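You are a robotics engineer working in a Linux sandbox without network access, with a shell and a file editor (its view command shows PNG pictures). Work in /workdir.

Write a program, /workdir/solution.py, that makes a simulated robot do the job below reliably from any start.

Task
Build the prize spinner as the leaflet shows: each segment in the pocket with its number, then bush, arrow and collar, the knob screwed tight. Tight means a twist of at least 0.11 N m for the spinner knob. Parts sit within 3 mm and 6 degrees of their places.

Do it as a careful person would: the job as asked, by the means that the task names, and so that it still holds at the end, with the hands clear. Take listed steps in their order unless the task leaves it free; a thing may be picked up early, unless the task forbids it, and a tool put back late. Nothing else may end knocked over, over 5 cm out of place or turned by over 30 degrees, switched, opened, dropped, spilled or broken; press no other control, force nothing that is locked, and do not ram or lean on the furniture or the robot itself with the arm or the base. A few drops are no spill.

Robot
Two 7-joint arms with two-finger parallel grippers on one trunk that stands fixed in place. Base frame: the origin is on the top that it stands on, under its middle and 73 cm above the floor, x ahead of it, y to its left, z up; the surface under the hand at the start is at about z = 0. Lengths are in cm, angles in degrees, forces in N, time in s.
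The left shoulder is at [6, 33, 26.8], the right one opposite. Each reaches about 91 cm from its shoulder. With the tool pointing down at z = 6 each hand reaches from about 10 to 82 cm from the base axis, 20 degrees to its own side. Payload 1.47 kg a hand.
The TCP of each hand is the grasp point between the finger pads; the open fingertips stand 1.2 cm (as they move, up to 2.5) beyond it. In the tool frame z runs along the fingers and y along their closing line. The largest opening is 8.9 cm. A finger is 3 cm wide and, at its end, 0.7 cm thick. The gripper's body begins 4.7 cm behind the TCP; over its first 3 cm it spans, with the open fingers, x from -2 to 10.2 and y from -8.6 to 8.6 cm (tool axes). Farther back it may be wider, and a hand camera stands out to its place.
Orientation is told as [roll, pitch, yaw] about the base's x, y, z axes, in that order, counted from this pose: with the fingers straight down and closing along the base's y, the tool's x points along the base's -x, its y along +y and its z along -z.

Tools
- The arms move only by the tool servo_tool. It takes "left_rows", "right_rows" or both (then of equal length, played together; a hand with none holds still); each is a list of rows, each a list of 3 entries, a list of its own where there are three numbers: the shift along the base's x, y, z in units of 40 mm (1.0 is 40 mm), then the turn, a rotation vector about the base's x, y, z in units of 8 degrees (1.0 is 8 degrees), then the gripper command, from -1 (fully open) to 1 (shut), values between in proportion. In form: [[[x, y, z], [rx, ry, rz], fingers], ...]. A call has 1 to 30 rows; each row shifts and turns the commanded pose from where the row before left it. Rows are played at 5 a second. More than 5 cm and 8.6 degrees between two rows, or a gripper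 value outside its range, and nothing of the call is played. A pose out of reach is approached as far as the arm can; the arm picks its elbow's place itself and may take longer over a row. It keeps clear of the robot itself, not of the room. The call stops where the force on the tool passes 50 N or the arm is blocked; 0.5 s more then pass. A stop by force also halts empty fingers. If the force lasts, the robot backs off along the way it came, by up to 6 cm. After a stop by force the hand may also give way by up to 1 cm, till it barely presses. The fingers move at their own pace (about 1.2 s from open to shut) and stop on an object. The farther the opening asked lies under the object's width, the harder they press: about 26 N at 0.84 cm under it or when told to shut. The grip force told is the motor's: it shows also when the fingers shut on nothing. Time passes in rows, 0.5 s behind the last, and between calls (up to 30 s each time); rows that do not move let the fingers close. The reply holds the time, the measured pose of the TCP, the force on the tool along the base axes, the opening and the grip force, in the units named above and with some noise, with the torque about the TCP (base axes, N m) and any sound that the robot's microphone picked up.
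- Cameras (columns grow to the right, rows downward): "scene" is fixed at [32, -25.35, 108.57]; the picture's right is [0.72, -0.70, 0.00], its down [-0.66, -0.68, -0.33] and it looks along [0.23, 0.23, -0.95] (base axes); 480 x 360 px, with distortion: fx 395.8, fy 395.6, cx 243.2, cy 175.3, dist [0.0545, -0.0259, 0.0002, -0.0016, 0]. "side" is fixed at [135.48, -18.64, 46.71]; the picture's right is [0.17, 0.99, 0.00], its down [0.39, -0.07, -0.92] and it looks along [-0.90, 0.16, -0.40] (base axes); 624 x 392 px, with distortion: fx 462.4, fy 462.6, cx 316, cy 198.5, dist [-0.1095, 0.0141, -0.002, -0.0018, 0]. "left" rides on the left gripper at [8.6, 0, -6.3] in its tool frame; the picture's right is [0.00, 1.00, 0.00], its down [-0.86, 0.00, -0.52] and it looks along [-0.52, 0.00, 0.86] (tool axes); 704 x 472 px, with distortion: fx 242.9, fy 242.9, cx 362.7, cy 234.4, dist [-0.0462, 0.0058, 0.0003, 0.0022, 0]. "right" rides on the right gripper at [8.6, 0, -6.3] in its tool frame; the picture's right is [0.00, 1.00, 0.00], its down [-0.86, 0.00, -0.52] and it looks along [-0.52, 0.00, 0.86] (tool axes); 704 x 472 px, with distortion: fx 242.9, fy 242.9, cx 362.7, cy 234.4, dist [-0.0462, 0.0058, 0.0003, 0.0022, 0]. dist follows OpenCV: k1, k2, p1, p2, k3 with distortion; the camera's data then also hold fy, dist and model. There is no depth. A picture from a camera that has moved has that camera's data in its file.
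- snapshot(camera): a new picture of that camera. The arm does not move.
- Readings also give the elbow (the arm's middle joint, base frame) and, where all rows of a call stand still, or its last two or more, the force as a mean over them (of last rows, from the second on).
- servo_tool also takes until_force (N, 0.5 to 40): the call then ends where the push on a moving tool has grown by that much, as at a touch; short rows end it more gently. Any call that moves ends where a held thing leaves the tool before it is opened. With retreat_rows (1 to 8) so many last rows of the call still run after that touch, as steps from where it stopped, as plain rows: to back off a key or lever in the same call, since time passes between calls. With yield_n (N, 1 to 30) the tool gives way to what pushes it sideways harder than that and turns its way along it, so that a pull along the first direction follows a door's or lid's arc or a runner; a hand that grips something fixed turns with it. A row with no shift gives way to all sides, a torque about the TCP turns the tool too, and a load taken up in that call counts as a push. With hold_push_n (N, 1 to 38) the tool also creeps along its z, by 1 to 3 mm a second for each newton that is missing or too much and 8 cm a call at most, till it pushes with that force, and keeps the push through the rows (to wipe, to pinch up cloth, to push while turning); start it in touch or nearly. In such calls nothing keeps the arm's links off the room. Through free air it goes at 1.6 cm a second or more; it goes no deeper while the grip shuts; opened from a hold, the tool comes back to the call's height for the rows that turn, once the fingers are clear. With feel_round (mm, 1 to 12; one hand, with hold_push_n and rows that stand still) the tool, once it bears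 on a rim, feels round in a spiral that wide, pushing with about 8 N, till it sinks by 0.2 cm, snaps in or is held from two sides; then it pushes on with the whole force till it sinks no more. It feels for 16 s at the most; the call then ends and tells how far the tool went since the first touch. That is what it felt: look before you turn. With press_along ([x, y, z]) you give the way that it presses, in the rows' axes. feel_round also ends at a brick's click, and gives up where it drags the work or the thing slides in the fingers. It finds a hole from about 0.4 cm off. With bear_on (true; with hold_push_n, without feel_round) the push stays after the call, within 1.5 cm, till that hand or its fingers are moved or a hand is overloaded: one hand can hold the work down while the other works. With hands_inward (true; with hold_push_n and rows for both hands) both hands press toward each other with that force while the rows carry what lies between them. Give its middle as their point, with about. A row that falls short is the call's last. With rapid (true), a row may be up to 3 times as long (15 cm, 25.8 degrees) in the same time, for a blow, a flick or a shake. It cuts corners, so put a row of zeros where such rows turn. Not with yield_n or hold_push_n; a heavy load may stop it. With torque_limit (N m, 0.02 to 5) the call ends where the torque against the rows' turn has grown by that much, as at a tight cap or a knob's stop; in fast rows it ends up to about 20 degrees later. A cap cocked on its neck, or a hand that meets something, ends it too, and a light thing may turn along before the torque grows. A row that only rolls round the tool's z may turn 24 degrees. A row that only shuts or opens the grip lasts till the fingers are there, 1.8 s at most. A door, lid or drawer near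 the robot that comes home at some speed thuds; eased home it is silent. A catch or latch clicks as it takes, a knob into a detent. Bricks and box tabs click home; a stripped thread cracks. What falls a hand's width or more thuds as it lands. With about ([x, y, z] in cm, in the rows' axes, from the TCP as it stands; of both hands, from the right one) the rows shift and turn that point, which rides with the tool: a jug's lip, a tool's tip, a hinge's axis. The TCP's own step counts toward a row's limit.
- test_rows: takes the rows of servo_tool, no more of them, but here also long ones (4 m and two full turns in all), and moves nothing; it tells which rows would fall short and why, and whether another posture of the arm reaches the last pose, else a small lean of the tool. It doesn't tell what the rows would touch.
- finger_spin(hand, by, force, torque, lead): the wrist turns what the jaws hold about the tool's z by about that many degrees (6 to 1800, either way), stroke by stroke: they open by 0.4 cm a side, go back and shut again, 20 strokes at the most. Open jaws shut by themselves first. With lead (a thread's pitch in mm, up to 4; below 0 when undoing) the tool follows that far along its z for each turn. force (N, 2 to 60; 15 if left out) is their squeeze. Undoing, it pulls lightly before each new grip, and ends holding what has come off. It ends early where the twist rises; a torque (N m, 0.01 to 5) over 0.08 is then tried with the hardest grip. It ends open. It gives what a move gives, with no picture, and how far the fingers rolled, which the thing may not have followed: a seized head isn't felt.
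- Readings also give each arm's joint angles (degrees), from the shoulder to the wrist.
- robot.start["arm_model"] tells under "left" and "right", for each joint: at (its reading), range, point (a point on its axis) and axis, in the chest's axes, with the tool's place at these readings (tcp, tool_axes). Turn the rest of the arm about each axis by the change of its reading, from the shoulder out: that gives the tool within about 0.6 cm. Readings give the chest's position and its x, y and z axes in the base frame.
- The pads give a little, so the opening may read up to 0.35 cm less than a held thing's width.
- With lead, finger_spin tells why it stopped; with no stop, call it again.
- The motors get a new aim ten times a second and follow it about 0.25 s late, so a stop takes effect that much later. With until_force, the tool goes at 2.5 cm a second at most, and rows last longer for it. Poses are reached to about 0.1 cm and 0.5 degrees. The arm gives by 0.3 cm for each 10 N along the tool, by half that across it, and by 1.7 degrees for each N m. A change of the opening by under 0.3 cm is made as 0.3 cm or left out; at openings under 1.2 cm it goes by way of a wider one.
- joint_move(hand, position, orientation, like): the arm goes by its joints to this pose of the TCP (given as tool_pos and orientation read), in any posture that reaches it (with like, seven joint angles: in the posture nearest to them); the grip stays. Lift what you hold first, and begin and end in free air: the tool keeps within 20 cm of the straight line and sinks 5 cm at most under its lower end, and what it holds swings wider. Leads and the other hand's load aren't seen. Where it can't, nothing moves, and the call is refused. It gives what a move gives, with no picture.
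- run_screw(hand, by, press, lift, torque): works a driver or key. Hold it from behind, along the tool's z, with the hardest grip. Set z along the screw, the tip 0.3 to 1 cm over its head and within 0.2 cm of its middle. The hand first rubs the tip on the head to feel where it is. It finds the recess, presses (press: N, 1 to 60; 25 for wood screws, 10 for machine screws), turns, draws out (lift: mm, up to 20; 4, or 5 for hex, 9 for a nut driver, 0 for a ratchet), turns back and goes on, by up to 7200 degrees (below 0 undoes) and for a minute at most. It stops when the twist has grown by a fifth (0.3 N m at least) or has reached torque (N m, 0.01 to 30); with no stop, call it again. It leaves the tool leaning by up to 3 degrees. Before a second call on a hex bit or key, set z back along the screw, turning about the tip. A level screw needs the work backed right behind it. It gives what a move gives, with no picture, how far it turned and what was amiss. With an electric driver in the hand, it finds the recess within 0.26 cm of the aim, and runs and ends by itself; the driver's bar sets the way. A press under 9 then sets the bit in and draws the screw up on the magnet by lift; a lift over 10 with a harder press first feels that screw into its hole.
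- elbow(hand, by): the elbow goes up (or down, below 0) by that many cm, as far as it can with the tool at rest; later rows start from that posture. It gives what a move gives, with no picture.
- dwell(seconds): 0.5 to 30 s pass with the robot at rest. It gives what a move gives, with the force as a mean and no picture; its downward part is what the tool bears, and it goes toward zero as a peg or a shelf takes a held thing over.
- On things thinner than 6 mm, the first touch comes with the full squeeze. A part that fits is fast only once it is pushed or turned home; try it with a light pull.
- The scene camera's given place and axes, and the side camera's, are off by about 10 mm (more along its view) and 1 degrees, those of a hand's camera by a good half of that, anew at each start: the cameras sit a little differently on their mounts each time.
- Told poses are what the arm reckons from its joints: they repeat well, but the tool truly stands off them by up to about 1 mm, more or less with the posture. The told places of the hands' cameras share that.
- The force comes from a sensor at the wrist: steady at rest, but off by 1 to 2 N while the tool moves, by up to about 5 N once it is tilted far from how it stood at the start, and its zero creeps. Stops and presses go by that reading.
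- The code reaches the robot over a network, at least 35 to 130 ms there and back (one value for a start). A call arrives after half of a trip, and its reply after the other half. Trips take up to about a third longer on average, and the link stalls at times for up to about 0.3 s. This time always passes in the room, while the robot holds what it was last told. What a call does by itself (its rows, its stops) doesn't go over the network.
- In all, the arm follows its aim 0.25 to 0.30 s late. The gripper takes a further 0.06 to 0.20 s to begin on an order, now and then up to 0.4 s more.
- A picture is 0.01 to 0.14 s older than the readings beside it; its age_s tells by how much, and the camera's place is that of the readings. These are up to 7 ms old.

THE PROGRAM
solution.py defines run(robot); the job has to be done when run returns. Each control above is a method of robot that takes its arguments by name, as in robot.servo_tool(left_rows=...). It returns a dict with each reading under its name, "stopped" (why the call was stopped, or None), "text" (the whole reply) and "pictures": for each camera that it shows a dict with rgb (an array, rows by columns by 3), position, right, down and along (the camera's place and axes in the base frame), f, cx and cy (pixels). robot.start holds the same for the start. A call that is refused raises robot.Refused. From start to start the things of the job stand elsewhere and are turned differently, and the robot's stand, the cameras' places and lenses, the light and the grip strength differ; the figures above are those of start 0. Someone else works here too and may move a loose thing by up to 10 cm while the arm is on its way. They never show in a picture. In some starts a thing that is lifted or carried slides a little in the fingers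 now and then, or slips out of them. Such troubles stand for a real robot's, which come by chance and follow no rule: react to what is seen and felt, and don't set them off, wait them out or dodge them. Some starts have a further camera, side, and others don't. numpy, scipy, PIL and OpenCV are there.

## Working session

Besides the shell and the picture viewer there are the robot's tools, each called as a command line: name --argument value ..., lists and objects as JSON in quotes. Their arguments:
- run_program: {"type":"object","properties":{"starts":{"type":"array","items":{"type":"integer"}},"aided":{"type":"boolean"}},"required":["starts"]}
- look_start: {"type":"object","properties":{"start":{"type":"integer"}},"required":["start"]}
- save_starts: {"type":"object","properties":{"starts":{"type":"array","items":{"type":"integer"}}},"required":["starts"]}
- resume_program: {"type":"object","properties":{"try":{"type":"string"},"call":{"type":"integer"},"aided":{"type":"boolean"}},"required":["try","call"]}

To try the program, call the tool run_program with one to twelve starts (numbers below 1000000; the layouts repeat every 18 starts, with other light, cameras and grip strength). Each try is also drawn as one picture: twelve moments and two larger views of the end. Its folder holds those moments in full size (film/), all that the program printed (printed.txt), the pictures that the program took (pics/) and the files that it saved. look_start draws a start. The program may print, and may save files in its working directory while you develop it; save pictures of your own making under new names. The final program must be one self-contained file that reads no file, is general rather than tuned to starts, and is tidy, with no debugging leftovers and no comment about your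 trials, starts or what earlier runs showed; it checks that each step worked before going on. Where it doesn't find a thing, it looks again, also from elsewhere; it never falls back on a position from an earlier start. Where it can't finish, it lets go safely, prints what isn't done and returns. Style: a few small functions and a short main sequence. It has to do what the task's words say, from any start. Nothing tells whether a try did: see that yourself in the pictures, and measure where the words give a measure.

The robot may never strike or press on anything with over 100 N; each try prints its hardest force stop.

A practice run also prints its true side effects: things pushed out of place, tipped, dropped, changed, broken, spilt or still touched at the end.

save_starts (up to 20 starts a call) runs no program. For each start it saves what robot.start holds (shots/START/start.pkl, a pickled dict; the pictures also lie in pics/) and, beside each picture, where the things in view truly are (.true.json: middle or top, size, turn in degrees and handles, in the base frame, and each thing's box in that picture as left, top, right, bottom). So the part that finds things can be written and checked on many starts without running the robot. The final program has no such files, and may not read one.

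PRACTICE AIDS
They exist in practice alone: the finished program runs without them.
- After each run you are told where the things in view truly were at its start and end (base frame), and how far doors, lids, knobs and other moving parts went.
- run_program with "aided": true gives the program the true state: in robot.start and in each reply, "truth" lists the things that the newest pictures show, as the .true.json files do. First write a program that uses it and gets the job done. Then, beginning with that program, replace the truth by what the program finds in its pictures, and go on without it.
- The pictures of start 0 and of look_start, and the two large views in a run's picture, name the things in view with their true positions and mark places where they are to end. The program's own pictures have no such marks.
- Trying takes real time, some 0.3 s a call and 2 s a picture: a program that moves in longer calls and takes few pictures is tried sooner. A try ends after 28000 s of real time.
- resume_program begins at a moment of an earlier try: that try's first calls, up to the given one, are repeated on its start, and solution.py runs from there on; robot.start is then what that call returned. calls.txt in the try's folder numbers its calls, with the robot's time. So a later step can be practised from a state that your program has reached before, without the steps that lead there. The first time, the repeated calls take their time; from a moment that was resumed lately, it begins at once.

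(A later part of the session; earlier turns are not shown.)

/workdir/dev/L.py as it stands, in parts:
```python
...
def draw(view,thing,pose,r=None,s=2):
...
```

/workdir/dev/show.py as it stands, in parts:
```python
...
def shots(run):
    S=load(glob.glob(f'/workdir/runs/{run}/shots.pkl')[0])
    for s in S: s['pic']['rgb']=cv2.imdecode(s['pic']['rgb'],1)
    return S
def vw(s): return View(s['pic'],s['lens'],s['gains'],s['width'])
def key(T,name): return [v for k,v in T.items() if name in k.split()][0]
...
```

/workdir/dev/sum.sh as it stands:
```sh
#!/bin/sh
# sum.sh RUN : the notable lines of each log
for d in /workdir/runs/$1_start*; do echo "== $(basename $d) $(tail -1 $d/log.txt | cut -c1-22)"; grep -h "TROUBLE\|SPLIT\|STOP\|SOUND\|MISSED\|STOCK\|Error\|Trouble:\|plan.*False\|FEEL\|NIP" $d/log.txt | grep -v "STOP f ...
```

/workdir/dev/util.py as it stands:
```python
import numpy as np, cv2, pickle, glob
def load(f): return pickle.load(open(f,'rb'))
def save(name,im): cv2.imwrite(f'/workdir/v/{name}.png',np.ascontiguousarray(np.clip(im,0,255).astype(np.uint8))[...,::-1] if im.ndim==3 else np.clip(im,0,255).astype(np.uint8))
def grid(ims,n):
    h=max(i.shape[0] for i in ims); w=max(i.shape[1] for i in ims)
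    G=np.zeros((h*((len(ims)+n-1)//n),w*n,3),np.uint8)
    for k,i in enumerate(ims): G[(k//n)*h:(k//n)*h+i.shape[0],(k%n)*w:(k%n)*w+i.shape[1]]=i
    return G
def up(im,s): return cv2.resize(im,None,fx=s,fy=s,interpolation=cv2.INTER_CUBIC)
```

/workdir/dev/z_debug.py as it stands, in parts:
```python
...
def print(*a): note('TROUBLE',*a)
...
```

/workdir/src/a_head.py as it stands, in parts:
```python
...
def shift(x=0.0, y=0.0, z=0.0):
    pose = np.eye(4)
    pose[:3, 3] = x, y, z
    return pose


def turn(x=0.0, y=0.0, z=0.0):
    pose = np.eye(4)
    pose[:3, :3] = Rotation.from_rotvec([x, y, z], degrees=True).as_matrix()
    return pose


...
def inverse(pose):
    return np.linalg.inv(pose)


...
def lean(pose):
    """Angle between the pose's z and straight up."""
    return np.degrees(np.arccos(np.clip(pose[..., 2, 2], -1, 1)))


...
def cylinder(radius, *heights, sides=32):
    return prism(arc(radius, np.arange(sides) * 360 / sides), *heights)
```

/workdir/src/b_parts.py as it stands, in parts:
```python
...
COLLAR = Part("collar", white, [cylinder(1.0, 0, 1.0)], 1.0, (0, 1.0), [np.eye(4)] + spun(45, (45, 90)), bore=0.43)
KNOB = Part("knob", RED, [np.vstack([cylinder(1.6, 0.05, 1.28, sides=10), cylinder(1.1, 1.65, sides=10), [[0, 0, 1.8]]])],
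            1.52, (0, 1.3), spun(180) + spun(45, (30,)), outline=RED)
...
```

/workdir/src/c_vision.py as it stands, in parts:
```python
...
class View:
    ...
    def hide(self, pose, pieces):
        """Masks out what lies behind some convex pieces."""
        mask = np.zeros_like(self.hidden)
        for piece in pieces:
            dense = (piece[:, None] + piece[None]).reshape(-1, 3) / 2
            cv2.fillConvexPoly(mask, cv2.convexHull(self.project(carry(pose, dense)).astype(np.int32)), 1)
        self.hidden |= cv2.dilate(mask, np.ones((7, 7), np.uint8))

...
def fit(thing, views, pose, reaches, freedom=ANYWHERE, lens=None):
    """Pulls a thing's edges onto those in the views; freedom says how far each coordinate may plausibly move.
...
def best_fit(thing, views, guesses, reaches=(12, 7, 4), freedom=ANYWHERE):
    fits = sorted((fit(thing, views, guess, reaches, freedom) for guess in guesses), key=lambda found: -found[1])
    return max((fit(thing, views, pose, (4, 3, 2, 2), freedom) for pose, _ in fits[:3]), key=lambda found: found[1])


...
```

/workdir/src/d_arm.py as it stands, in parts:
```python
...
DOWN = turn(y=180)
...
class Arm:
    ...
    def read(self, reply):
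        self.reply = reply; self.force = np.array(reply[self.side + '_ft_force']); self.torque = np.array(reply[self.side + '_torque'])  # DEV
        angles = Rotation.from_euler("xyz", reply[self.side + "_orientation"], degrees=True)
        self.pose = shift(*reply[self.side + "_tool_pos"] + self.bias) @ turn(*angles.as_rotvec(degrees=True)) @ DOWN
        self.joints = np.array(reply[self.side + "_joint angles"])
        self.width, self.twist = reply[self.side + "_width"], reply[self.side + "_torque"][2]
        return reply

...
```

run_program --starts '[56,59,60,61]' --aided true

```text
start 56: the program ran to its end; ended at 883 s after 542 calls; force stops 0; side effects: none; picture: runs/021_start56/film.png
truly, at the start (base frame, cm): red spinner segment middle [66.5, 13.5, 2.0], turned 6.0 degrees; yellow spinner segment middle [29.5, 2.0, 2.0], turned -8.0 degrees; blue spinner segment middle [79.2, 13.2, 2.0], turned 175.0 degrees; orange spinner segment middle [14.9, -3.3, 2.0], turned 77.0 degrees; green spinner segment middle [66.5, 2.0, 2.0], turned -5.0 degrees; pink spinner segment middle [29.5, 13.5, 2.0], turned 8.0 degrees; teal spinner segment middle [17.1, 19.9, 2.0], turned -161.0 degrees; purple spinner segment middle [80.3, 1.4, 2.0], turned 0.0 degrees; spinner bush middle [23.7, -12.6, 2.0], turned -171.0 degrees; spinner arrow middle [74.6, -14.8, 1.4], turned -91.0 degrees; spinner collar middle [26.7, -5.2, 1.4], turned 95.0 degrees; spinner knob middle [16.1, -12.4, 1.8], turned -92.0 degrees; favour jar lid middle [40.0, 31.5, 8.1], turned 180.0 degrees; favour jar middle [40.0, 31.5, 4.3], turned -180.0 degrees; prize spinner base middle [48.0, 3.8, 4.7], turned 0.0 degrees; spinner kit board middle [48.0, 3.3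, 0.5], turned 0.0 degrees
truly, at the end (base frame, cm): red spinner segment middle [48.0, 11.1, 3.4], turned -1.0 degrees; yellow spinner segment middle [52.7, 9.1, 3.4], turned -45.0 degrees; blue spinner segment middle [54.7, 4.4, 3.4], turned -90.0 degrees; orange spinner segment middle [52.8, -0.5, 3.4], turned -135.0 degrees; green spinner segment middle [48.0, -2.4, 3.4], turned 180.0 degrees; pink spinner segment middle [43.2, -0.4, 3.4], turned 135.0 degrees; teal spinner segment middle [41.2, 4.3, 3.4], turned 90.0 degrees; purple spinner segment middle [43.2, 9.1, 3.4], turned 45.0 degrees; spinner bush middle [48.0, 4.3, 4.0], turned -148.0 degrees; spinner arrow middle [49.2, 4.3, 5.8], turned 0.0 degrees; spinner collar middle [48.0, 4.3, 7.0], turned 82.0 degrees; spinner knob middle [48.0, 4.3, 8.5], turned -50.0 degrees; favour jar lid middle [40.0, 31.5, 8.1], turned 180.0 degrees; kraft party bag middle [24.0, 31.5, 5.9]; favour jar middle [40.0, 31.5, 4.3], turned -180.0 degrees
truly, parts that move: second chair seat turns from 0 (shut) to 360 (open) degrees: 0 at the start, 0 to 0 on the way, 0 at the end

start 59: the program ran to its end; ended at 1083 s after 846 calls; force stops 0; side effects: none; picture: runs/021_start59/film.png
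truly, at the start (base frame, cm): red spinner segment middle [66.5, 13.5, 2.0], turned 6.0 degrees; yellow spinner segment middle [29.5, 2.0, 2.0], turned -8.0 degrees; blue spinner segment middle [81.3, 13.7, 2.0], turned -96.0 degrees; orange spinner segment middle [12.6, -3.2, 1.7], turned -154.0 degrees; green spinner segment middle [66.5, 2.0, 2.0], turned -5.0 degrees; pink spinner segment middle [29.5, 13.5, 2.0], turned 8.0 degrees; teal spinner segment middle [15.9, 12.4, 2.0], turned 5.0 degrees; purple spinner segment middle [82.4, 2.8, 1.9], turned 10.0 degrees; spinner bush middle [32.0, -7.7, 2.0], turned 0.0 degrees; spinner arrow middle [71.3, -13.5, 1.6], turned -99.0 degrees; spinner collar middle [21.6, -8.2, 1.4], turned 142.0 degrees; spinner knob middle [24.7, -13.7, 1.5], turned 30.0 degrees; favour jar lid middle [40.0, 31.5, 8.1], turned 180.0 degrees; favour jar middle [40.0, 31.5, 4.3], turned -180.0 degrees; kraft party bag middle [24.0, 31.5, 5.9]; prize spinner base middle [48.0, 3.8, 4.7], turned 0.0 degrees
truly, at the end (base frame, cm): red spinner segment middle [48.0, 11.1, 3.4], turned -1.0 degrees; yellow spinner segment middle [52.8, 9.1, 3.4], turned -45.0 degrees; blue spinner segment middle [54.8, 4.3, 3.4], turned -89.0 degrees; orange spinner segment middle [52.9, -0.5, 3.4], turned -135.0 degrees; green spinner segment middle [48.0, -2.4, 3.4], turned 180.0 degrees; pink spinner segment middle [43.2, -0.4, 3.4], turned 135.0 degrees; teal spinner segment middle [41.3, 4.3, 3.4], turned 90.0 degrees; purple spinner segment middle [43.3, 9.1, 3.4], turned 45.0 degrees; spinner bush middle [48.0, 4.3, 4.0], turned -2.0 degrees; spinner arrow middle [49.3, 4.3, 5.8], turned 0.0 degrees; spinner collar middle [48.0, 4.3, 7.0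], turned 120.0 degrees; spinner knob middle [24.7, -13.7, 1.5], turned 30.0 degrees; favour jar lid middle [40.0, 31.5, 8.1], turned 180.0 degrees; kraft party bag middle [24.0, 31.5, 5.9]; favour jar middle [40.0, 31.5, 4.3], turned -180.0 degrees
truly, parts that move: second chair seat turns from 0 (shut) to 360 (open) degrees: 0 at the start, 0 to 0 on the way, 0 at the end

start 60: the program ran to its end; ended at 858 s after 529 calls; force stops 0; side effects: none; picture: runs/021_start60/film.png
truly, at the start (base frame, cm): red spinner segment middle [66.5, 13.6, 2.0], turned 6.0 degrees; yellow spinner segment middle [29.5, 2.0, 2.0], turned -8.0 degrees; blue spinner segment middle [77.0, 13.6, 2.0], turned 4.0 degrees; orange spinner segment middle [15.1, 5.2, 2.0], turned 89.0 degrees; green spinner segment middle [66.5, 2.1, 2.0], turned -5.0 degrees; pink spinner segment middle [29.5, 13.5, 2.0], turned 8.0 degrees; teal spinner segment middle [16.4, 16.8, 2.0], turned -75.0 degrees; purple spinner segment middle [77.0, 2.1, 2.0], turned 3.0 degrees; spinner bush middle [27.1, -5.1, 2.0], turned 101.0 degrees; spinner arrow middle [70.7, -7.2, 1.6], turned 0.0 degrees; spinner collar middle [28.9, -12.2, 1.4], turned 99.0 degrees; spinner knob middle [15.4, -12.6, 1.8], turned -138.0 degrees; favour jar lid middle [40.0, 31.5, 8.1], turned -180.0 degrees; kraft party bag middle [24.0, 31.5, 5.9]; favour jar middle [40.0, 31.5, 4.3], turned -180.0 degrees; prize spinner base middle [48.0, 3.8, 4.7], turned 0.0 degrees
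truly, at the end (base frame, cm): red spinner segment middle [48.0, 11.1, 3.4], turned 0.0 degrees; yellow spinner segment middle [52.7, 9.1, 3.4], turned -45.0 degrees; blue spinner segment middle [54.8, 4.4, 3.4], turned -90.0 degrees; orange spinner segment middle [52.7, -0.4, 3.4], turned -134.0 degrees; green spinner segment middle [48.0, -2.4, 3.4], turned -180.0 degrees; pink spinner segment middle [43.2, -0.4, 3.4], turned 135.0 degrees; teal spinner segment middle [41.3, 4.4, 3.4], turned 90.0 degrees; purple spinner segment middle [43.2, 9.1, 3.4], turned 45.0 degrees; spinner bush middle [48.0, 4.4, 4.0], turned 98.0 degrees; spinner arrow middle [49.2, 4.4, 5.8], turned 1.0 degrees; spinner collar middle [48.0, 4.3, 7.0], turned 103.0 degrees; spinner knob middle [48.0, 4.3, 8.5], turned -95.0 degrees; favour jar lid middle [40.0, 31.5, 8.1], turned -180.0 degrees; kraft party bag middle [24.0, 31.5, 5.9]; favour jar middle [40.0, 31.5, 4.3], turned -180.0 degrees

start 61: the program ran to its end; ended at 962 s after 589 calls; force stops 0; side effects: none; picture: runs/021_start61/film.png
truly, at the start (base frame, cm): red spinner segment middle [66.5, 13.6, 2.0], turned 6.0 degrees; yellow spinner segment middle [29.5, 2.0, 2.0], turned -8.0 degrees; blue spinner segment middle [77.0, 13.6, 2.0], turned 4.0 degrees; orange spinner segment middle [19.0, 2.0, 2.0], turned 7.0 degrees; green spinner segment middle [66.5, 2.1, 2.0], turned -5.0 degrees; pink spinner segment middle [29.5, 13.5, 2.0], turned 8.0 degrees; teal spinner segment middle [15.5, 15.4, 2.0], turned 56.0 degrees; purple spinner segment middle [81.2, 2.5, 2.0], turned 155.0 degrees; spinner bush middle [24.8, -15.2, 1.0], turned -172.0 degrees; spinner arrow middle [70.7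, -7.2, 1.6], turned 0.0 degrees; spinner collar middle [25.8, -7.7, 1.4], turned 0.0 degrees; spinner knob middle [16.5, -9.1, 1.8], turned -152.0 degrees; favour jar lid middle [40.0, 31.5, 8.1], turned -180.0 degrees; prize spinner base middle [48.0, 3.8, 4.7], turned 0.0 degrees; kraft party bag middle [24.0, 31.5, 5.9]; spinner kit board middle [48.0, 3.3, 0.5], turned 0.0 degrees
truly, at the end (base frame, cm): red spinner segment middle [48.1, 11.1, 3.4], turned 0.0 degrees; yellow spinner segment middle [52.8, 9.1, 3.4], turned -45.0 degrees; blue spinner segment middle [54.8, 4.3, 3.4], turned -90.0 degrees; orange spinner segment middle [52.7, -0.4, 3.4], turned -135.0 degrees; green spinner segment middle [48.0, -2.4, 3.4], turned 180.0 degrees; pink spinner segment middle [43.3, -0.4, 3.4], turned 135.0 degrees; teal spinner segment middle [41.3, 4.3, 3.4], turned 90.0 degrees; purple spinner segment middle [43.3, 9.1, 3.4], turned 45.0 degrees; spinner bush middle [48.1, 4.3, 4.0], turned 167.0 degrees; spinner arrow middle [49.3, 4.3, 5.8], turned 0.0 degrees; spinner collar middle [48.0, 4.4, 7.0], turned -7.0 degrees; spinner knob middle [48.0, 4.3, 8.5], turned 19.0 degrees; favour jar lid middle [40.0, 31.5, 8.1], turned -180.0 degrees; kraft party bag middle [24.0, 31.5, 5.9]; favour jar middle [40.0, 31.5, 4.3], turned -180.0 degrees
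```

```bash
cd /workdir; dev/sum.sh 021 200
```

```text
== 021_start56 [883s #542 p155] end [
[360s #265 p75] SPLIT [  67.6   15.1    2.4  126.7   69.2   34.2 -114.8] [ 47.33   8.9    0.   135.59 -91.38  18.38 114.71]
[602s #440 p129] plan knob right False tilt 20 [-0.06  0.    3.11] [27.1  -7.64  0.83] 0.0
[855s #520 p148] NIP [0.13 0.16 0.19] ([48.0, 4.3, 8.5], -50.0, 0) ([48.0, 3.8, 4.7], 0.0, 0)
== 021_start59 [1083s #846 p265] end 
[355s #282 p80] plan purple segment left False tilt 50 [0.37 1.15 3.59] [72.91 10.66  0.9 ] 0.0
[696s #557 p171] TROUBLE no hand can get at the collar; trying again
[719s #572 p175] TROUBLE no hand can get at the collar; trying again
[827s #655 p201] TROUBLE no hand can get at the collar; trying again
[841s #665 p205] TROUBLE no hand can get at the collar; trying again
[855s #675 p209] TROUBLE no hand can get at the collar; trying again
[867s #685 p213] TROUBLE no hand can get at the collar; trying again
[879s #695 p217] TROUBLE no hand can get at the collar; trying again
[965s #760 p237] TROUBLE no hand can get at the collar; trying again
[1050s #824 p257] TROUBLE no hand can get at the collar; trying again
[1064s #834 p261] TROUBLE no hand can get at the collar; trying again
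[1078s #844 p265] TROUBLE no hand can get at the collar; trying again
[1078s #844 p265] TROUBLE Giving up, as the collar is not in its place. Not done: collar, knob.
== 021_start60 [858s #529 p151] end [
[356s #259 p71] SPLIT [  32.   -37.4   -0.9  162.4   21.4   77.4 -142.4] [ 43.88  -6.91   0.   144.15 -45.88  28.8   83.28]
[578s #429 p127] plan knob right False tilt 20 [-0.06 -0.02  3.11] [27.15 -7.73  0.83] 0.0
[837s #511 p146] NIP [0.09 0.12 0.12 0.14 0.16 0.18] ([48.0, 4.3, 8.5], -95.0, 0) ([48.0, 3.8, 4.7], 0.0, 0)
== 021_start61 [962s #589 p170] end [
[454s #333 p98] plan bush left False tilt 80 [-1.76  1.28  1.48] [25.21 -1.57  1.44] 30.0
[509s #369 p105] STOP joint_move stopped (left hand): the held thing left the tool; the commanded pose is now the measured one
[509s #369 p105] MISSED [48.    4.31 12.57] -36.14 [45.72  3.11 12.26] [ 34.6  12.8   2.4 119.2  -0.2  48.4  -1. ] stopped (left hand): the held thing left the tool; the commanded pose is now the meas
[509s #369 p105] TROUBLE the left hand did not get to its place; trying again
[925s #560 p161] NIP [0.14 0.15 0.13 0.19 0.19] ([48.0, 4.3, 8.5], 19.0, 0) ([48.0, 3.8, 4.7], 0.0, 0)
```

```bash
cd /workdir; sed -n '/plan collar/,$p' runs/021_start59/log.txt | cut -c1-170 | head -50; cat dev/t13.py dev/show.py
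```

```text
[515s #409 p118] plan collar right True tilt 0 [0.   0.   2.71] [47.85  4.28  6.5 ] 0.0
[521s #413 p119] pre 0.87 [ 0.06  0.08 -0.  ]
[525s #417 p120] picked 1.96 0.63 [-0.01  0.02  2.66] [-0.    0.    2.71] [-0.16  0.01 -0.19] TRUE ([0.0, 0.0, 2.1], 0)
[530s #421 p121] align 0.75 0.8 hold change [-0.41 -0.02  0.35] [ 0.01 -5.98  0.17] TRUE ([0.0, 0.1, 2.2], 0)
[530s #421 p121]    base 0.89 [47.86  4.28  0.93] [0.03 0.19 0.08]
[530s #421 p121]    miss [0.29 0.31] [ 4.77 -3.26 -0.15]
[531s #423 p122] align 0.8 0.8 hold change [-0.02  0.01  0.02] [0.   0.   0.02] TRUE ([-0.0, 0.1, 2.3], 4)
[531s #423 p122]    base 0.91 [47.88  4.3   0.94] [0.02 0.17 0.08]
[531s #423 p122]    miss [0.19 0.16] [ 1.55 -1.2  -0.02]
[533s #425 p123] align 0.77 0.77 hold change [-0.01 -0.01  0.01] [0. 0. 0.] TRUE ([-0.0, 0.0, 2.2], 5)
[533s #425 p123]    base 0.91 [47.87  4.29  0.93] [0.01 0.19 0.06]
[533s #425 p123]    miss [0.12 0.07] [ 0.55 -0.42 -0.  ]
[534s #427 p124] align 0.78 0.78 hold change [ 0.01  0.   -0.01] [-0.    0.    0.04] TRUE ([0.0, 0.1, 2.2], 6)
[534s #427 p124]    base 0.91 [47.88  4.29  0.94] [0.   0.19 0.08]
[534s #427 p124]    miss [-0.03  0.04] [ 0.16 -0.13 -0.  ]
[538s #428 p124] lower -0.0 [-0.2 -0.4 -0.1] [-0.01  0.03  0.  ] False
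[539s #429 p124] lower -0.21 [-0.2 -0.4  0.1] [0.   0.02 0.  ] False
[549s #439 p128] recognise collar 0.57 [45.43 -6.99  2.17] 49.35
[558s #446 p131] recognise collar 0.83 [58.15 -3.04  1.57] 107.78
[566s #453 p134] recognise collar 0.63 [ 71.49 -11.01   0.43] 47.3
[596s #476 p141] recognise collar 0.56 [ 71.31 -11.38   0.1 ] 72.88
[603s #482 p144] recognise collar 0.55 [ 79.4  -10.9    1.17] 62.97
[611s #489 p147] recognise collar 0.53 [ 76.86 -10.91   0.53] 86.93
[628s #502 p150] recognise collar 0.67 [41.91 10.77  2.33] 38.72
[638s #509 p153] recognise collar 0.68 [54.94 11.67  4.14] 60.76
[646s #516 p156] recognise collar 0.6 [41.02 13.48  2.29] 47.32
[656s #525 p159] recognise collar 0.66 [37.27  4.11  2.51] 44.09
[665s #532 p162] recognise collar 0.59 [46.15 15.99  2.05] 43.52
[675s #541 p165] recognise collar 0.63 [42.05 10.86  2.49] 41.69
[686s #548 p168] recognise collar 0.58 [39.78 12.72  2.01] 30.04
[696s #557 p171] recognise collar 0.56 [38.04  9.6   2.29] 65.94
[696s #557 p171] TROUBLE no hand can get at the collar; trying again
[706s #563 p172] find_base 0.84 [47.86  4.21  1.03] -0.02
[719s #572 p175] recognise collar 0.58 [40.28 12.66  2.22] 65.27
[719s #572 p175] TROUBLE no hand can get at the collar; trying again
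[728s #577 p176] find_base 0.83 [47.89  4.2   1.06] -0.02
[743s #588 p179] recognise collar 0.69 [55.3  13.04  2.38] 49.01
[752s #596 p182] recognise collar 0.73 [58.6   2.65  3.98] 74.46
[761s #603 p185] recognise collar 0.55 [45.35 17.1   2.12] 131.9
[796s #630 p192] recognise collar 0.75 [37.07  4.09  2.42] 31.33
[804s #637 p195] recognise collar 0.61 [46.09 15.87  2.17] 43.42
[813s #645 p198] recognise collar 0.6 [33.52  2.42 -0.4 ] 40.95
[827s #655 p201] recognise collar 0.56 [ 75.69 -11.4    0.33] 106.94
[827s #655 p201] TROUBLE no hand can get at the collar; trying again
[834s #658 p202] find_base 0.84 [47.87  4.23  1.05] 0.04
[841s #665 p205] recognise collar 0.55 [ 75.82 -11.38   0.26] 93.51
[841s #665 p205] TROUBLE no hand can get at the collar; trying again
[847s #668 p206] find_base 0.84 [47.85  4.21  1.03] 0.01
[855s #675 p209] recognise collar 0.55 [ 75.8  -11.38   0.21] 94.5
[855s #675 p209] TROUBLE no hand can get at the collar; trying again
exec(open('/workdir/dev/show.py').read().split("if __name__")[0])
run,name=sys.argv[1:3]; S=shots(run); P=[p for p in PARTS if p.name.startswith(name)][0]; ims=[]
for k in sys.argv[3:]:
    s=S[int(k)]; v=vw(s); t=key(s['truth'],name)
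    p0=shift(*t['centre'])@turn(z=t['yaw']+(90 if P in SEGMENTS else 0))@shift(*-P.middle)@shift(*([-.2,0,-.8] if P in SEGMENTS else [-1.2,0,0] if P is ARROW else [0,0,0]))
    p,sup=fit(P,[v],p0,(8,5,3,2,2),np.array([.3,.3,.1,2,2,6])); print(k,t['centre'],t['yaw'],t['tilt'],sup,p[:3,3]-p0[:3,3],turn_between(p0,p))
    a=draw(v,P,p,r=110,s=3); ims.append(a)
    c=v.project(p[:3,3]+p[:3,2]).astype(int); L=np.pad(v.likeness(P.colour),110)[c[1]:c[1]+220,c[0]:c[0]+220]; ims.append(np.dstack([up(L,3)]*3).clip(0,255))
save('a',grid(ims,2))
exec(open('/workdir/dev/L.py').read().split('CAL=load')[0])
def shots(run):
    S=load(glob.glob(f'/workdir/runs/{run}/shots.pkl')[0])
    for s in S: s['pic']['rgb']=cv2.imdecode(s['pic']['rgb'],1)
    return S
def vw(s): return View(s['pic'],s['lens'],s['gains'],s['width'])
def key(T,name): return [v for k,v in T.items() if name in k.split()][0]
if __name__=='__main__' and len(sys.argv)>2:
    S=shots(sys.argv[1]); ims=[]
    for k in sys.argv[2:]:
        im=S[int(k)]['pic']['rgb'].copy(); cv2.putText(im,k,(4,20),0,.7,(255,0,0),2); ims.append(im)
    save('a',grid(ims,2))
```

```bash
cd /workdir; cat dev/L.py | head -40; python3 dev/show.py 021_start59 121 124 125 126 127 128
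```

```text
import sys,time,glob; sys.path.insert(0,'/workdir/dev')
from util import *
import numpy as np
exec(''.join(open(f).read() for f in sorted(glob.glob('/workdir/src/[a-d]*.py'))))
np.set_printoptions(precision=2,suppress=True,linewidth=170)
FILES=sorted(glob.glob('/workdir/runs/00[56]*/data.pkl'))
def draw(view,thing,pose,r=None,s=2):
    im=up(np.clip(view.rgb,0,255).astype(np.uint8),s)
    for P,T,_ in thing.edges(view,pose):
        if len(P):
            W=carry(pose,P)
            for u,ok in zip(view.project(W),view.sees(W)): 
                x,y=((u+0.5)*s-0.5).round().astype(int)
                if 0<=x<im.shape[1] and 0<=y<im.shape[0]: im[y:y+1+(s>2),x:x+1+(s>2)]=(0,255,0) if ok else (255,0,255)
    if r:
        c=(view.project(pose[:3,3]+pose[:3,2])*s).astype(int); im=np.pad(im,((r*s,r*s),(r*s,r*s),(0,0))); c=np.clip(c,0,[704*s,472*s]); im=im[c[1]:c[1]+2*r*s,c[0]:c[0]+2*r*s]
    return im
CAL=load('/workdir/dev/cal.pkl')
def key(T,name): return [v for k,v in T.items() if name in k.split()][0]
def crop(view,X,r=70,s=3):
    im=up(np.clip(view.rgb,0,255).astype(np.uint8),s); c=(view.project(np.array(X,float))*s).astype(int)
    im=np.pad(im,((r*s,r*s),(r*s,r*s),(0,0))); c=np.clip(c,0,[704*s,472*s]); return im[c[1]:c[1]+2*r*s,c[0]:c[0]+2*r*s]
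GAIN=load('/workdir/dev/gain.pkl')
def mk(f,d): return View(d['pic'],CAL[f,d['side']][0],GAIN[f,d['side']],d['width'])
def tagof(P): return P.name.split()[0]
def tpos(P,t):
    c=np.array(t['centre'],float)
    if P is ARROW: c[:2]-=arc(1,t['yaw'])[0]
    return c
```

View /workdir/v/a.png

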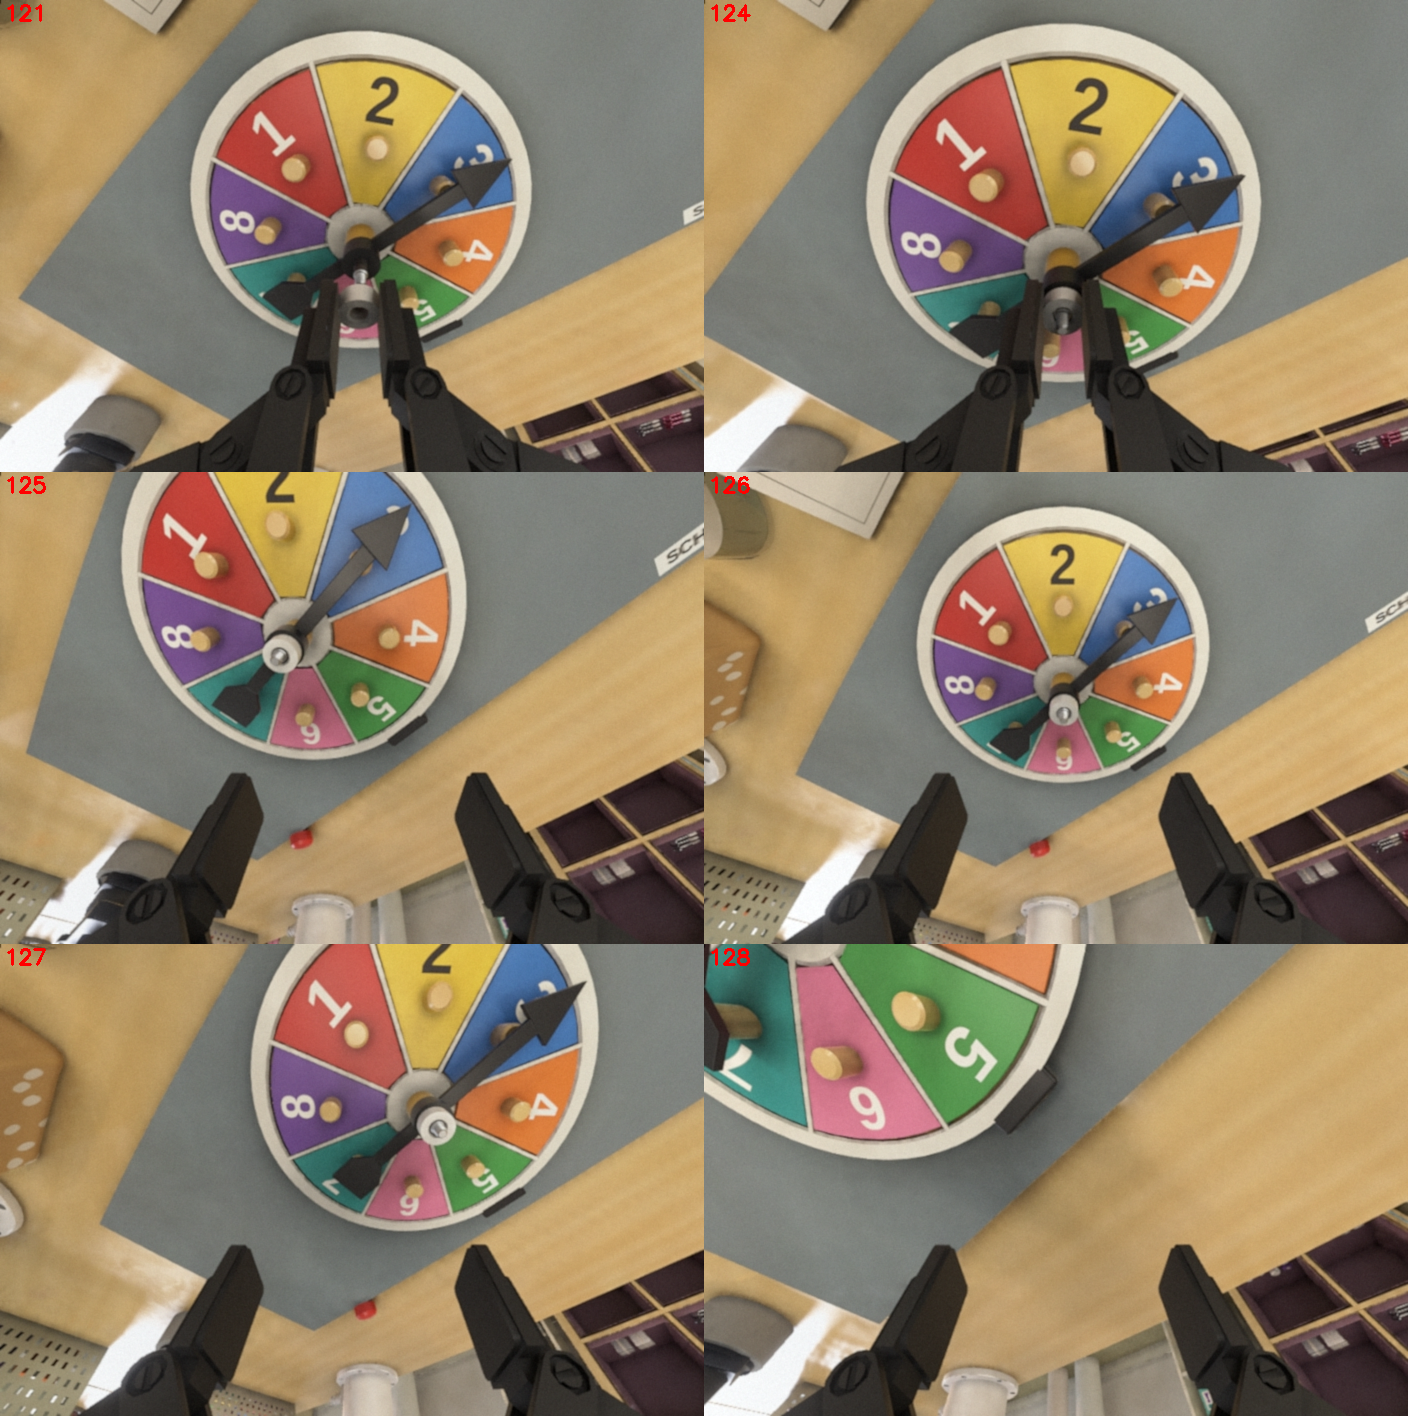

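```bash
cd /workdir; cat > dev/t18.py <<'E'
exec(open('/workdir/dev/show.py').read().split("if __name__")[0])
S=shots('021_start59'); base=shift(47.88,4.29,.9)
V=[vw(S[k]) for k in (125,126,127)]
for z in 6.5,5.95:
  V=[vw(S[k]) for k in (125,126,127)]
  for v in V: v.hide(base,[cylinder(.35,z+1-.9,7.6)])
  p,s=best_fit(COLLAR,V,[shift(47.88,4.29,z)]); print(z,s,p[:3,3],lean(p))
V=[vw(S[k]) for k in (125,126,127)]
for v in V: v.hide(base,[cylinder(.35,6.6,7.6)])
p,s=best_fit(COLLAR,V,[shift(47.88,4.29,6.5)])
ims=[draw(v,COLLAR,p,r=40,s=6) for v in V]
for k in 120,121,122:
    v=vw(S[k]); h=shift(0,0,2.68)@DOWN; q,s=fit(COLLAR,[v],v.tool@h,(3,2,2),np.array([.1,.1,.1,.1,.1,2])); print(k,s,(inverse(v.tool)@q)[:3,3]); ims.append(draw(v,COLLAR,q,r=40,s=6))
save('a',grid(ims,3))
E
python3 dev/t18.py; grep -h "recognise collar" runs/01[3459]*/log.txt runs/021_start{56,60,61}/log.txt | cut -d' ' -f4- | cut -c1-70
```

```text
6.5 0.5826495107052915 [47.78  4.22  6.4 ] 14.329575661882167
5.95 0.553703806858429 [47.6   3.95  6.13] 33.8652282416593
recognise collar 0.81 [ 25.05 -12.62   0.85] 4.88
recognise collar 0.84 [29.21 -7.58  0.79] 3.69
recognise collar 0.74 [29.14 -7.48  0.8 ] 4.1
recognise collar 0.75 [29.29 -7.56  0.75] 5.22
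recognise collar 0.85 [29.41 -7.5   0.81] 2.95
recognise collar 0.91 [48.02  4.33  6.43] 0.14
recognise collar 0.88 [ 17.19 -12.5    0.84] 0.37
recognise collar 0.61 [48.04  4.35  6.37] 14.09
recognise collar 0.57 [ 79.69 -12.     1.38] 98.6
recognise collar 0.53 [ 71.7  -11.28   0.62] 47.69
recognise collar 0.78 [ 25.75 -13.6    0.94] 84.84
recognise collar 0.8 [36.82 -7.47  0.84] 2.97
recognise collar 0.87 [48.01  4.38  6.41] 0.62
recognise collar 0.89 [17.31 10.26  0.86] 0.38
recognise collar 0.63 [47.96  4.38  6.45] 8.5
recognise collar 0.91 [ 15.13 -11.54   0.81] 0.79
recognise collar 0.9 [29.04 -7.65  0.81] 1.8
recognise collar 0.61 [47.92  4.21  6.43] 13.17
recognise collar 0.87 [26.63 -5.22  0.82] 2.26
recognise collar 0.79 [47.94  4.29  6.4 ] 2.31
recognise collar 0.88 [ 28.92 -12.17   0.85] 1.5
recognise collar 0.93 [48.05  4.36  6.4 ] 0.13
recognise collar 0.91 [25.85 -7.64  0.8 ] 1.89
recognise collar 0.91 [48.07  4.4   6.45] 0.74Traceback (most recent call last):
  File "/workdir/dev/t18.py", line 11, in <module>
    ims=[draw(v,COLLAR,p,r=40,s=6) for v in V]
         ~~~~^^^^^^^^^^^^^^^^^^^^^
  File "<string>", line 9, in draw
ValueError: too many values to unpack (expected 3)
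```

View /workdir/v/a.png

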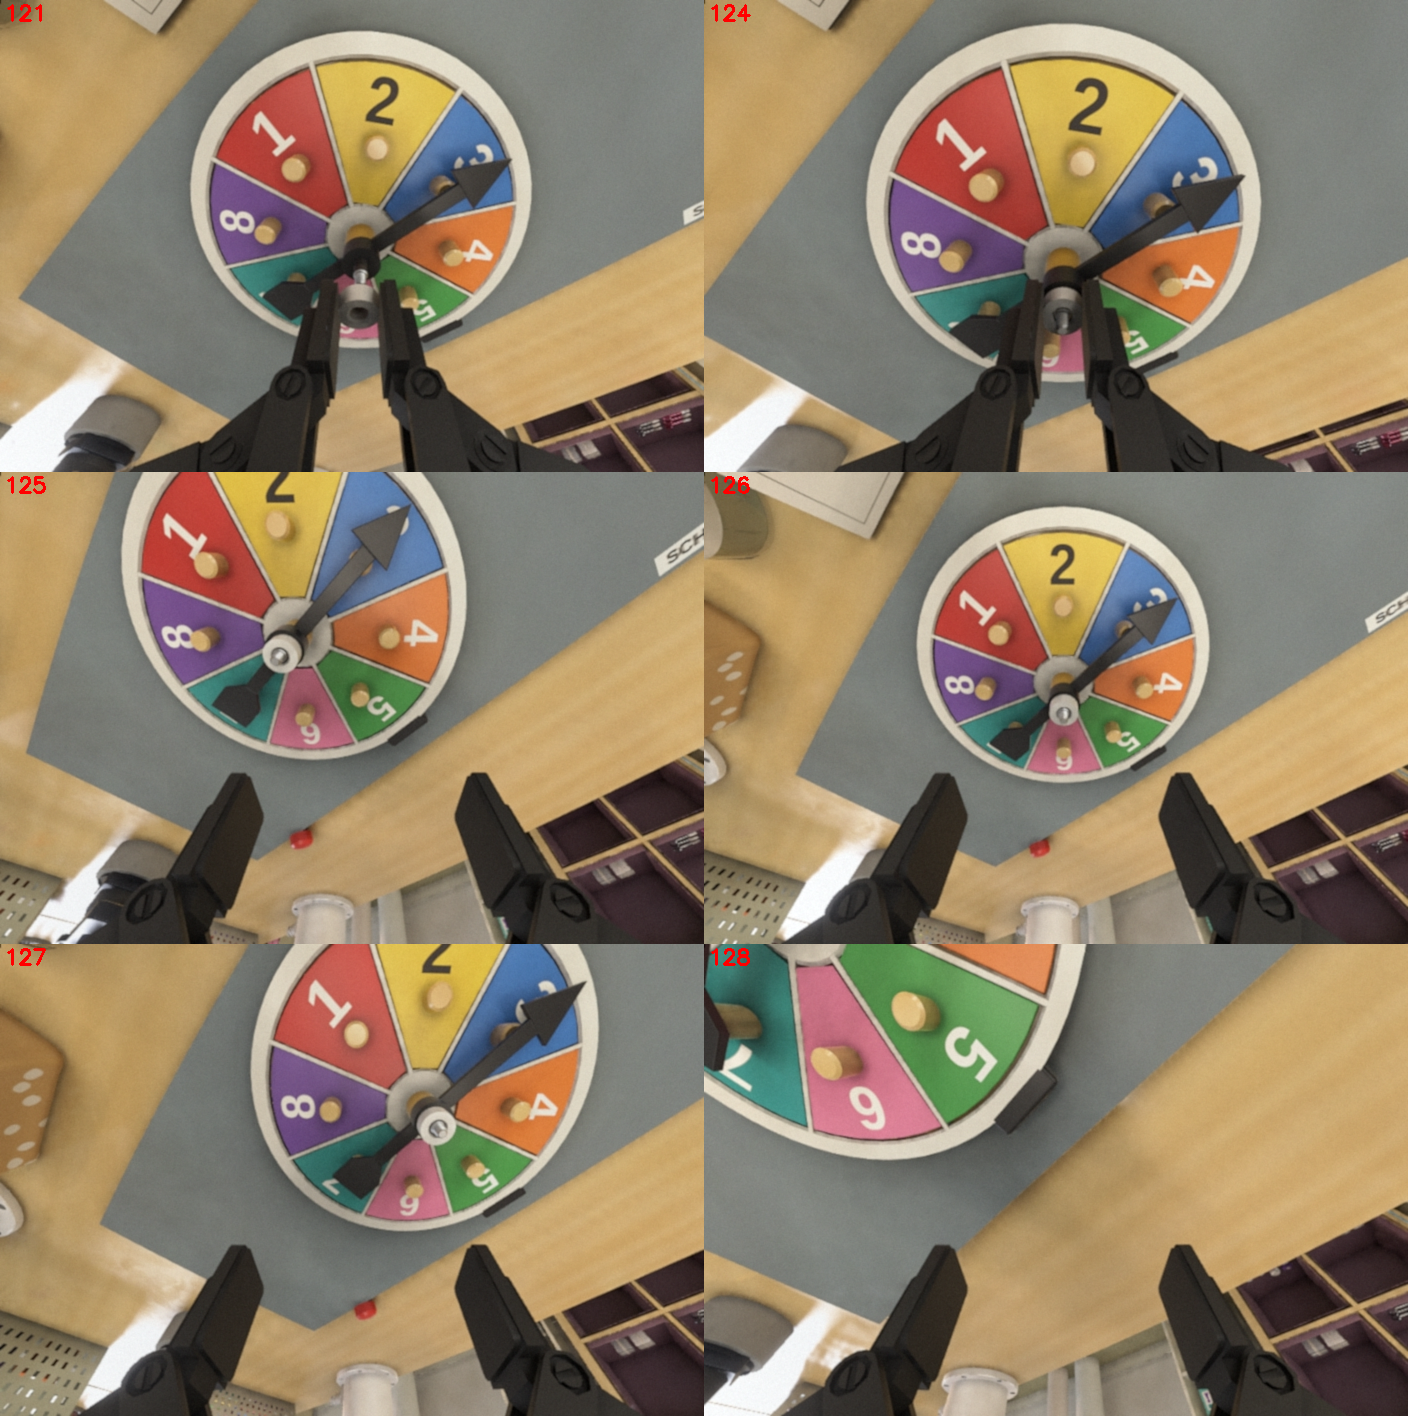

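```bash
cd /workdir; sed -i 's/for P,T,_ in thing.edges/for P,T,*_ in thing.edges/' dev/L.py; python3 - <<'E'
import re,glob,numpy as np
for f in sorted(glob.glob('/workdir/runs/0[12]*/log.txt')):
    part=None
    for l in open(f):
        m=re.search(r'plan (\w+)(?: segment)? (\w+) (\w+) tilt (\d+)',l)
        if m: part=m.groups(); continue
        m=re.search(r'picked (\S+) (\S+) .*TRUE \((\[.*\]), (\d+)',l)
        if m: t0=np.array(eval(m[3])); first=True; ps=m[2]; continue
        m=re.search(r'p(\d+)\] align (\S+) (\S+) hold change (\[.*?\]) (\[.*?\]) TRUE \((\[.*\]), (\d+)',l)
        if m:
            t=np.array(eval(m[6])); h=np.array(m[4][1:-1].split(),float)
            if first and (np.linalg.norm(t-t0)>0.28 or np.linalg.norm(h)>0.15): print(f[14:26],m[1],part,ps,m[2],m[3],'est',h,m[5],'true',(t-t0).round(1),m[7])
            first=False
E
python3 dev/t18.py
```

```text
014_start51/ 68 ('pink', 'left', 'True', '0') 0.97 0.82 0.97 est [-0.08 -0.01  0.07] [0.26 0.01 5.18] true [ 0.2 -0.2  0. ] 0
015_start37/ 60 ('green', 'right', 'True', '0') 0.97 0.88 0.88 est [-0.01 -0.02  0.05] [ 0.24 -0.36  0.23] true [-0.3 -0.1  0. ] 1
015_start40/ 66 ('pink', 'left', 'True', '0') 0.99 0.61 0.98 est [-0.11  0.    0.13] [1.03 0.48 6.74] true [ 0.  -0.1  0. ] 1
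015_start40/ 124 ('collar', 'left', 'True', '0') 0.59 0.66 0.79 est [-0.14  0.02  0.11] [ 0.02 -5.99  0.32] true [-0.  -0.1  0.1] 5
015_start40/ 145 ('knob', 'right', 'True', '0') 0.72 0.65 0.74 est [-0.18 -0.06  0.08] [-0.12 -6.01 -2.4 ] true [-0.  -0.1  0. ] 0
015_start49/ 66 ('pink', 'left', 'True', '0') 0.96 0.96 0.96 est [-0.03 -0.    0.05] [ 0.16 -0.23  0.18] true [-0.2 -0.2 -0.1] 0
015_start51/ 70 ('pink', 'left', 'True', '0') 0.97 0.94 0.94 est [-0.04 -0.01  0.03] [-0.04  0.24  4.43] true [ 0.  -0.3  0. ] 1
015_start51/ 161 ('knob', 'left', 'True', '0') 0.7 0.59 0.68 est [-0.2  -0.05  0.06] [-0.08 -6.   -1.69] true [ 0.   0.1 -0.1] 0
019_start37/ 37 ('blue', 'left', 'True', '10') 0.99 0.76 0.87 est [ 0.13 -0.06 -0.09] [-1.45  0.75 -1.11] true [-0.1 -0.1 -0.1] 0
019_start37/ 84 ('teal', 'right', 'True', '40') 0.94 0.9 0.9 est [-0.03  0.01  0.01] [-0.04  0.16 -0.49] true [ 0.2 -0.1  0.2] 2
019_start37/ 130 ('arrow', 'right', 'True', '0') 0.75 0.38 0.58 est [-0.14  0.01 -0.06] [ 0.07 -2.97 -2.95] true [ 0.   0.  -0.1] 1
019_start37/ 159 ('knob', 'right', 'True', '0') 0.77 0.7 0.82 est [-0.24  0.01  0.2 ] [-0.01 -6.01 -0.13] true [ 0.   0.  -0.1] 0
021_start56/ 38 ('blue', 'left', 'True', '10') 0.89 0.82 0.92 est [-0.14  0.    0.14] [-0.75  1.31  0.75] true [ 0.2 -0.1 -0.1] 0
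021_start56/ 137 ('knob', 'right', 'True', '0') 0.77 0.81 0.93 est [-0.2  -0.01  0.14] [-0.02 -6.01 -0.38] true [-0.1 -0.1  0. ] 0
021_start59/ 57 ('green', 'right', 'True', '0') 0.98 0.95 0.95 est [-0.04 -0.02  0.07] [ 0.36 -0.37  0.11] true [-0.2  0.2  0. ] 1
021_start59/ 65 ('pink', 'left', 'True', '0') 0.95 0.94 0.94 est [-0.07 -0.    0.08] [-0.44 -0.07  0.  ] true [-0.2  0.2  0.1] 0
021_start59/ 75 ('teal', 'left', 'True', '10') 0.92 0.92 0.92 est [-0.03 -0.01  0.04] [-0.32 -0.28  0.16] true [-0.2 -0.2  0. ] 1
021_start59/ 121 ('collar', 'right', 'True', '0') 0.63 0.75 0.8 est [-0.41 -0.02  0.35] [ 0.01 -5.98  0.17] true [0.  0.1 0.1] 0
021_start60/ 135 ('knob', 'right', 'True', '0') 0.79 0.64 0.7 est [-0.3   0.03  0.24] [-0.02 -6.01 -0.5 ] true [0.1 0.  0. ] 0
021_start61/ 150 ('knob', 'left', 'True', '0') 0.76 0.81 0.93 est [-0.15  0.01  0.1 ] [ 0.01 -6.01  0.22] true [ 0.  -0.1  0. ] 0
6.5 0.5826495107052915 [47.78  4.22  6.4 ] 14.329575661882167
5.95 0.553703806858429 [47.6   3.95  6.13] 33.8652282416593
120 0.7325431872156265 [-0.05  0.    2.73]
121 0.6883465814938862 [-0.08  0.02  2.75]
122 0.6922005404870106 [-0.05  0.01  2.72]
```

```bash
cd /workdir; cat > dev/t19.py <<'E'
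exec(open('/workdir/dev/show.py').read().split("if __name__")[0])
ims=[]
for run,P,k in ('021_start59',COLLAR,120),('021_start56',KNOB,136),('021_start61',KNOB,149),('015_start40',COLLAR,123):
    S=shots(run)
    for kk in k-1,k:
        v=vw(S[kk]); t=key(S[kk]['truth'],P.name)
        h=(inverse(v.tool)@shift(*t['centre'])@turn(z=t['yaw'])@shift(*-P.middle)); print(h[:3,3]); 
        if kk==k-1: h0=h.copy(); h0[:2,3]=0
        q,s=fit(P,[v],v.tool@h0,(3,2,2),np.array([.1,.1,.1,.1,.1,2])); print(run,kk,s,(inverse(v.tool)@q)[:3,3]); 
        im=draw(v,P,q,r=45,s=4); ims.append(np.clip(255*(im/255.)**.7,0,255).astype(np.uint8))
save('a',grid(ims,4))
E
python3 dev/t19.py
```

```text
[0.01 0.03 2.65]
021_start59 119 0.6323416968939151 [-0.04  0.01  2.7 ]
[0.03 0.06 2.67]
021_start59 120 0.7477430362321256 [-0.05  0.    2.72]
[-0.04  0.09  2.79]
021_start56 135 0.6605194702629595 [-0.03  0.03  2.74]
[-0.11  0.02  2.75]
021_start56 136 0.6597798973491384 [-0.05  0.03  2.75]
[-0.07 -0.04  2.71]
021_start61 148 0.6175000880465012 [0.01 0.01 2.66]
[-0.08 -0.06  2.73]
021_start61 149 0.6725068885172715 [0.01 0.03 2.66]
[0.04 0.06 2.58]
015_start40 122 0.5750875942168486 [ 0.09 -0.01  2.63]
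[-0.02 -0.01  2.69]
015_start40 123 0.6939246897105659 [0.09 0.02 2.65]
```

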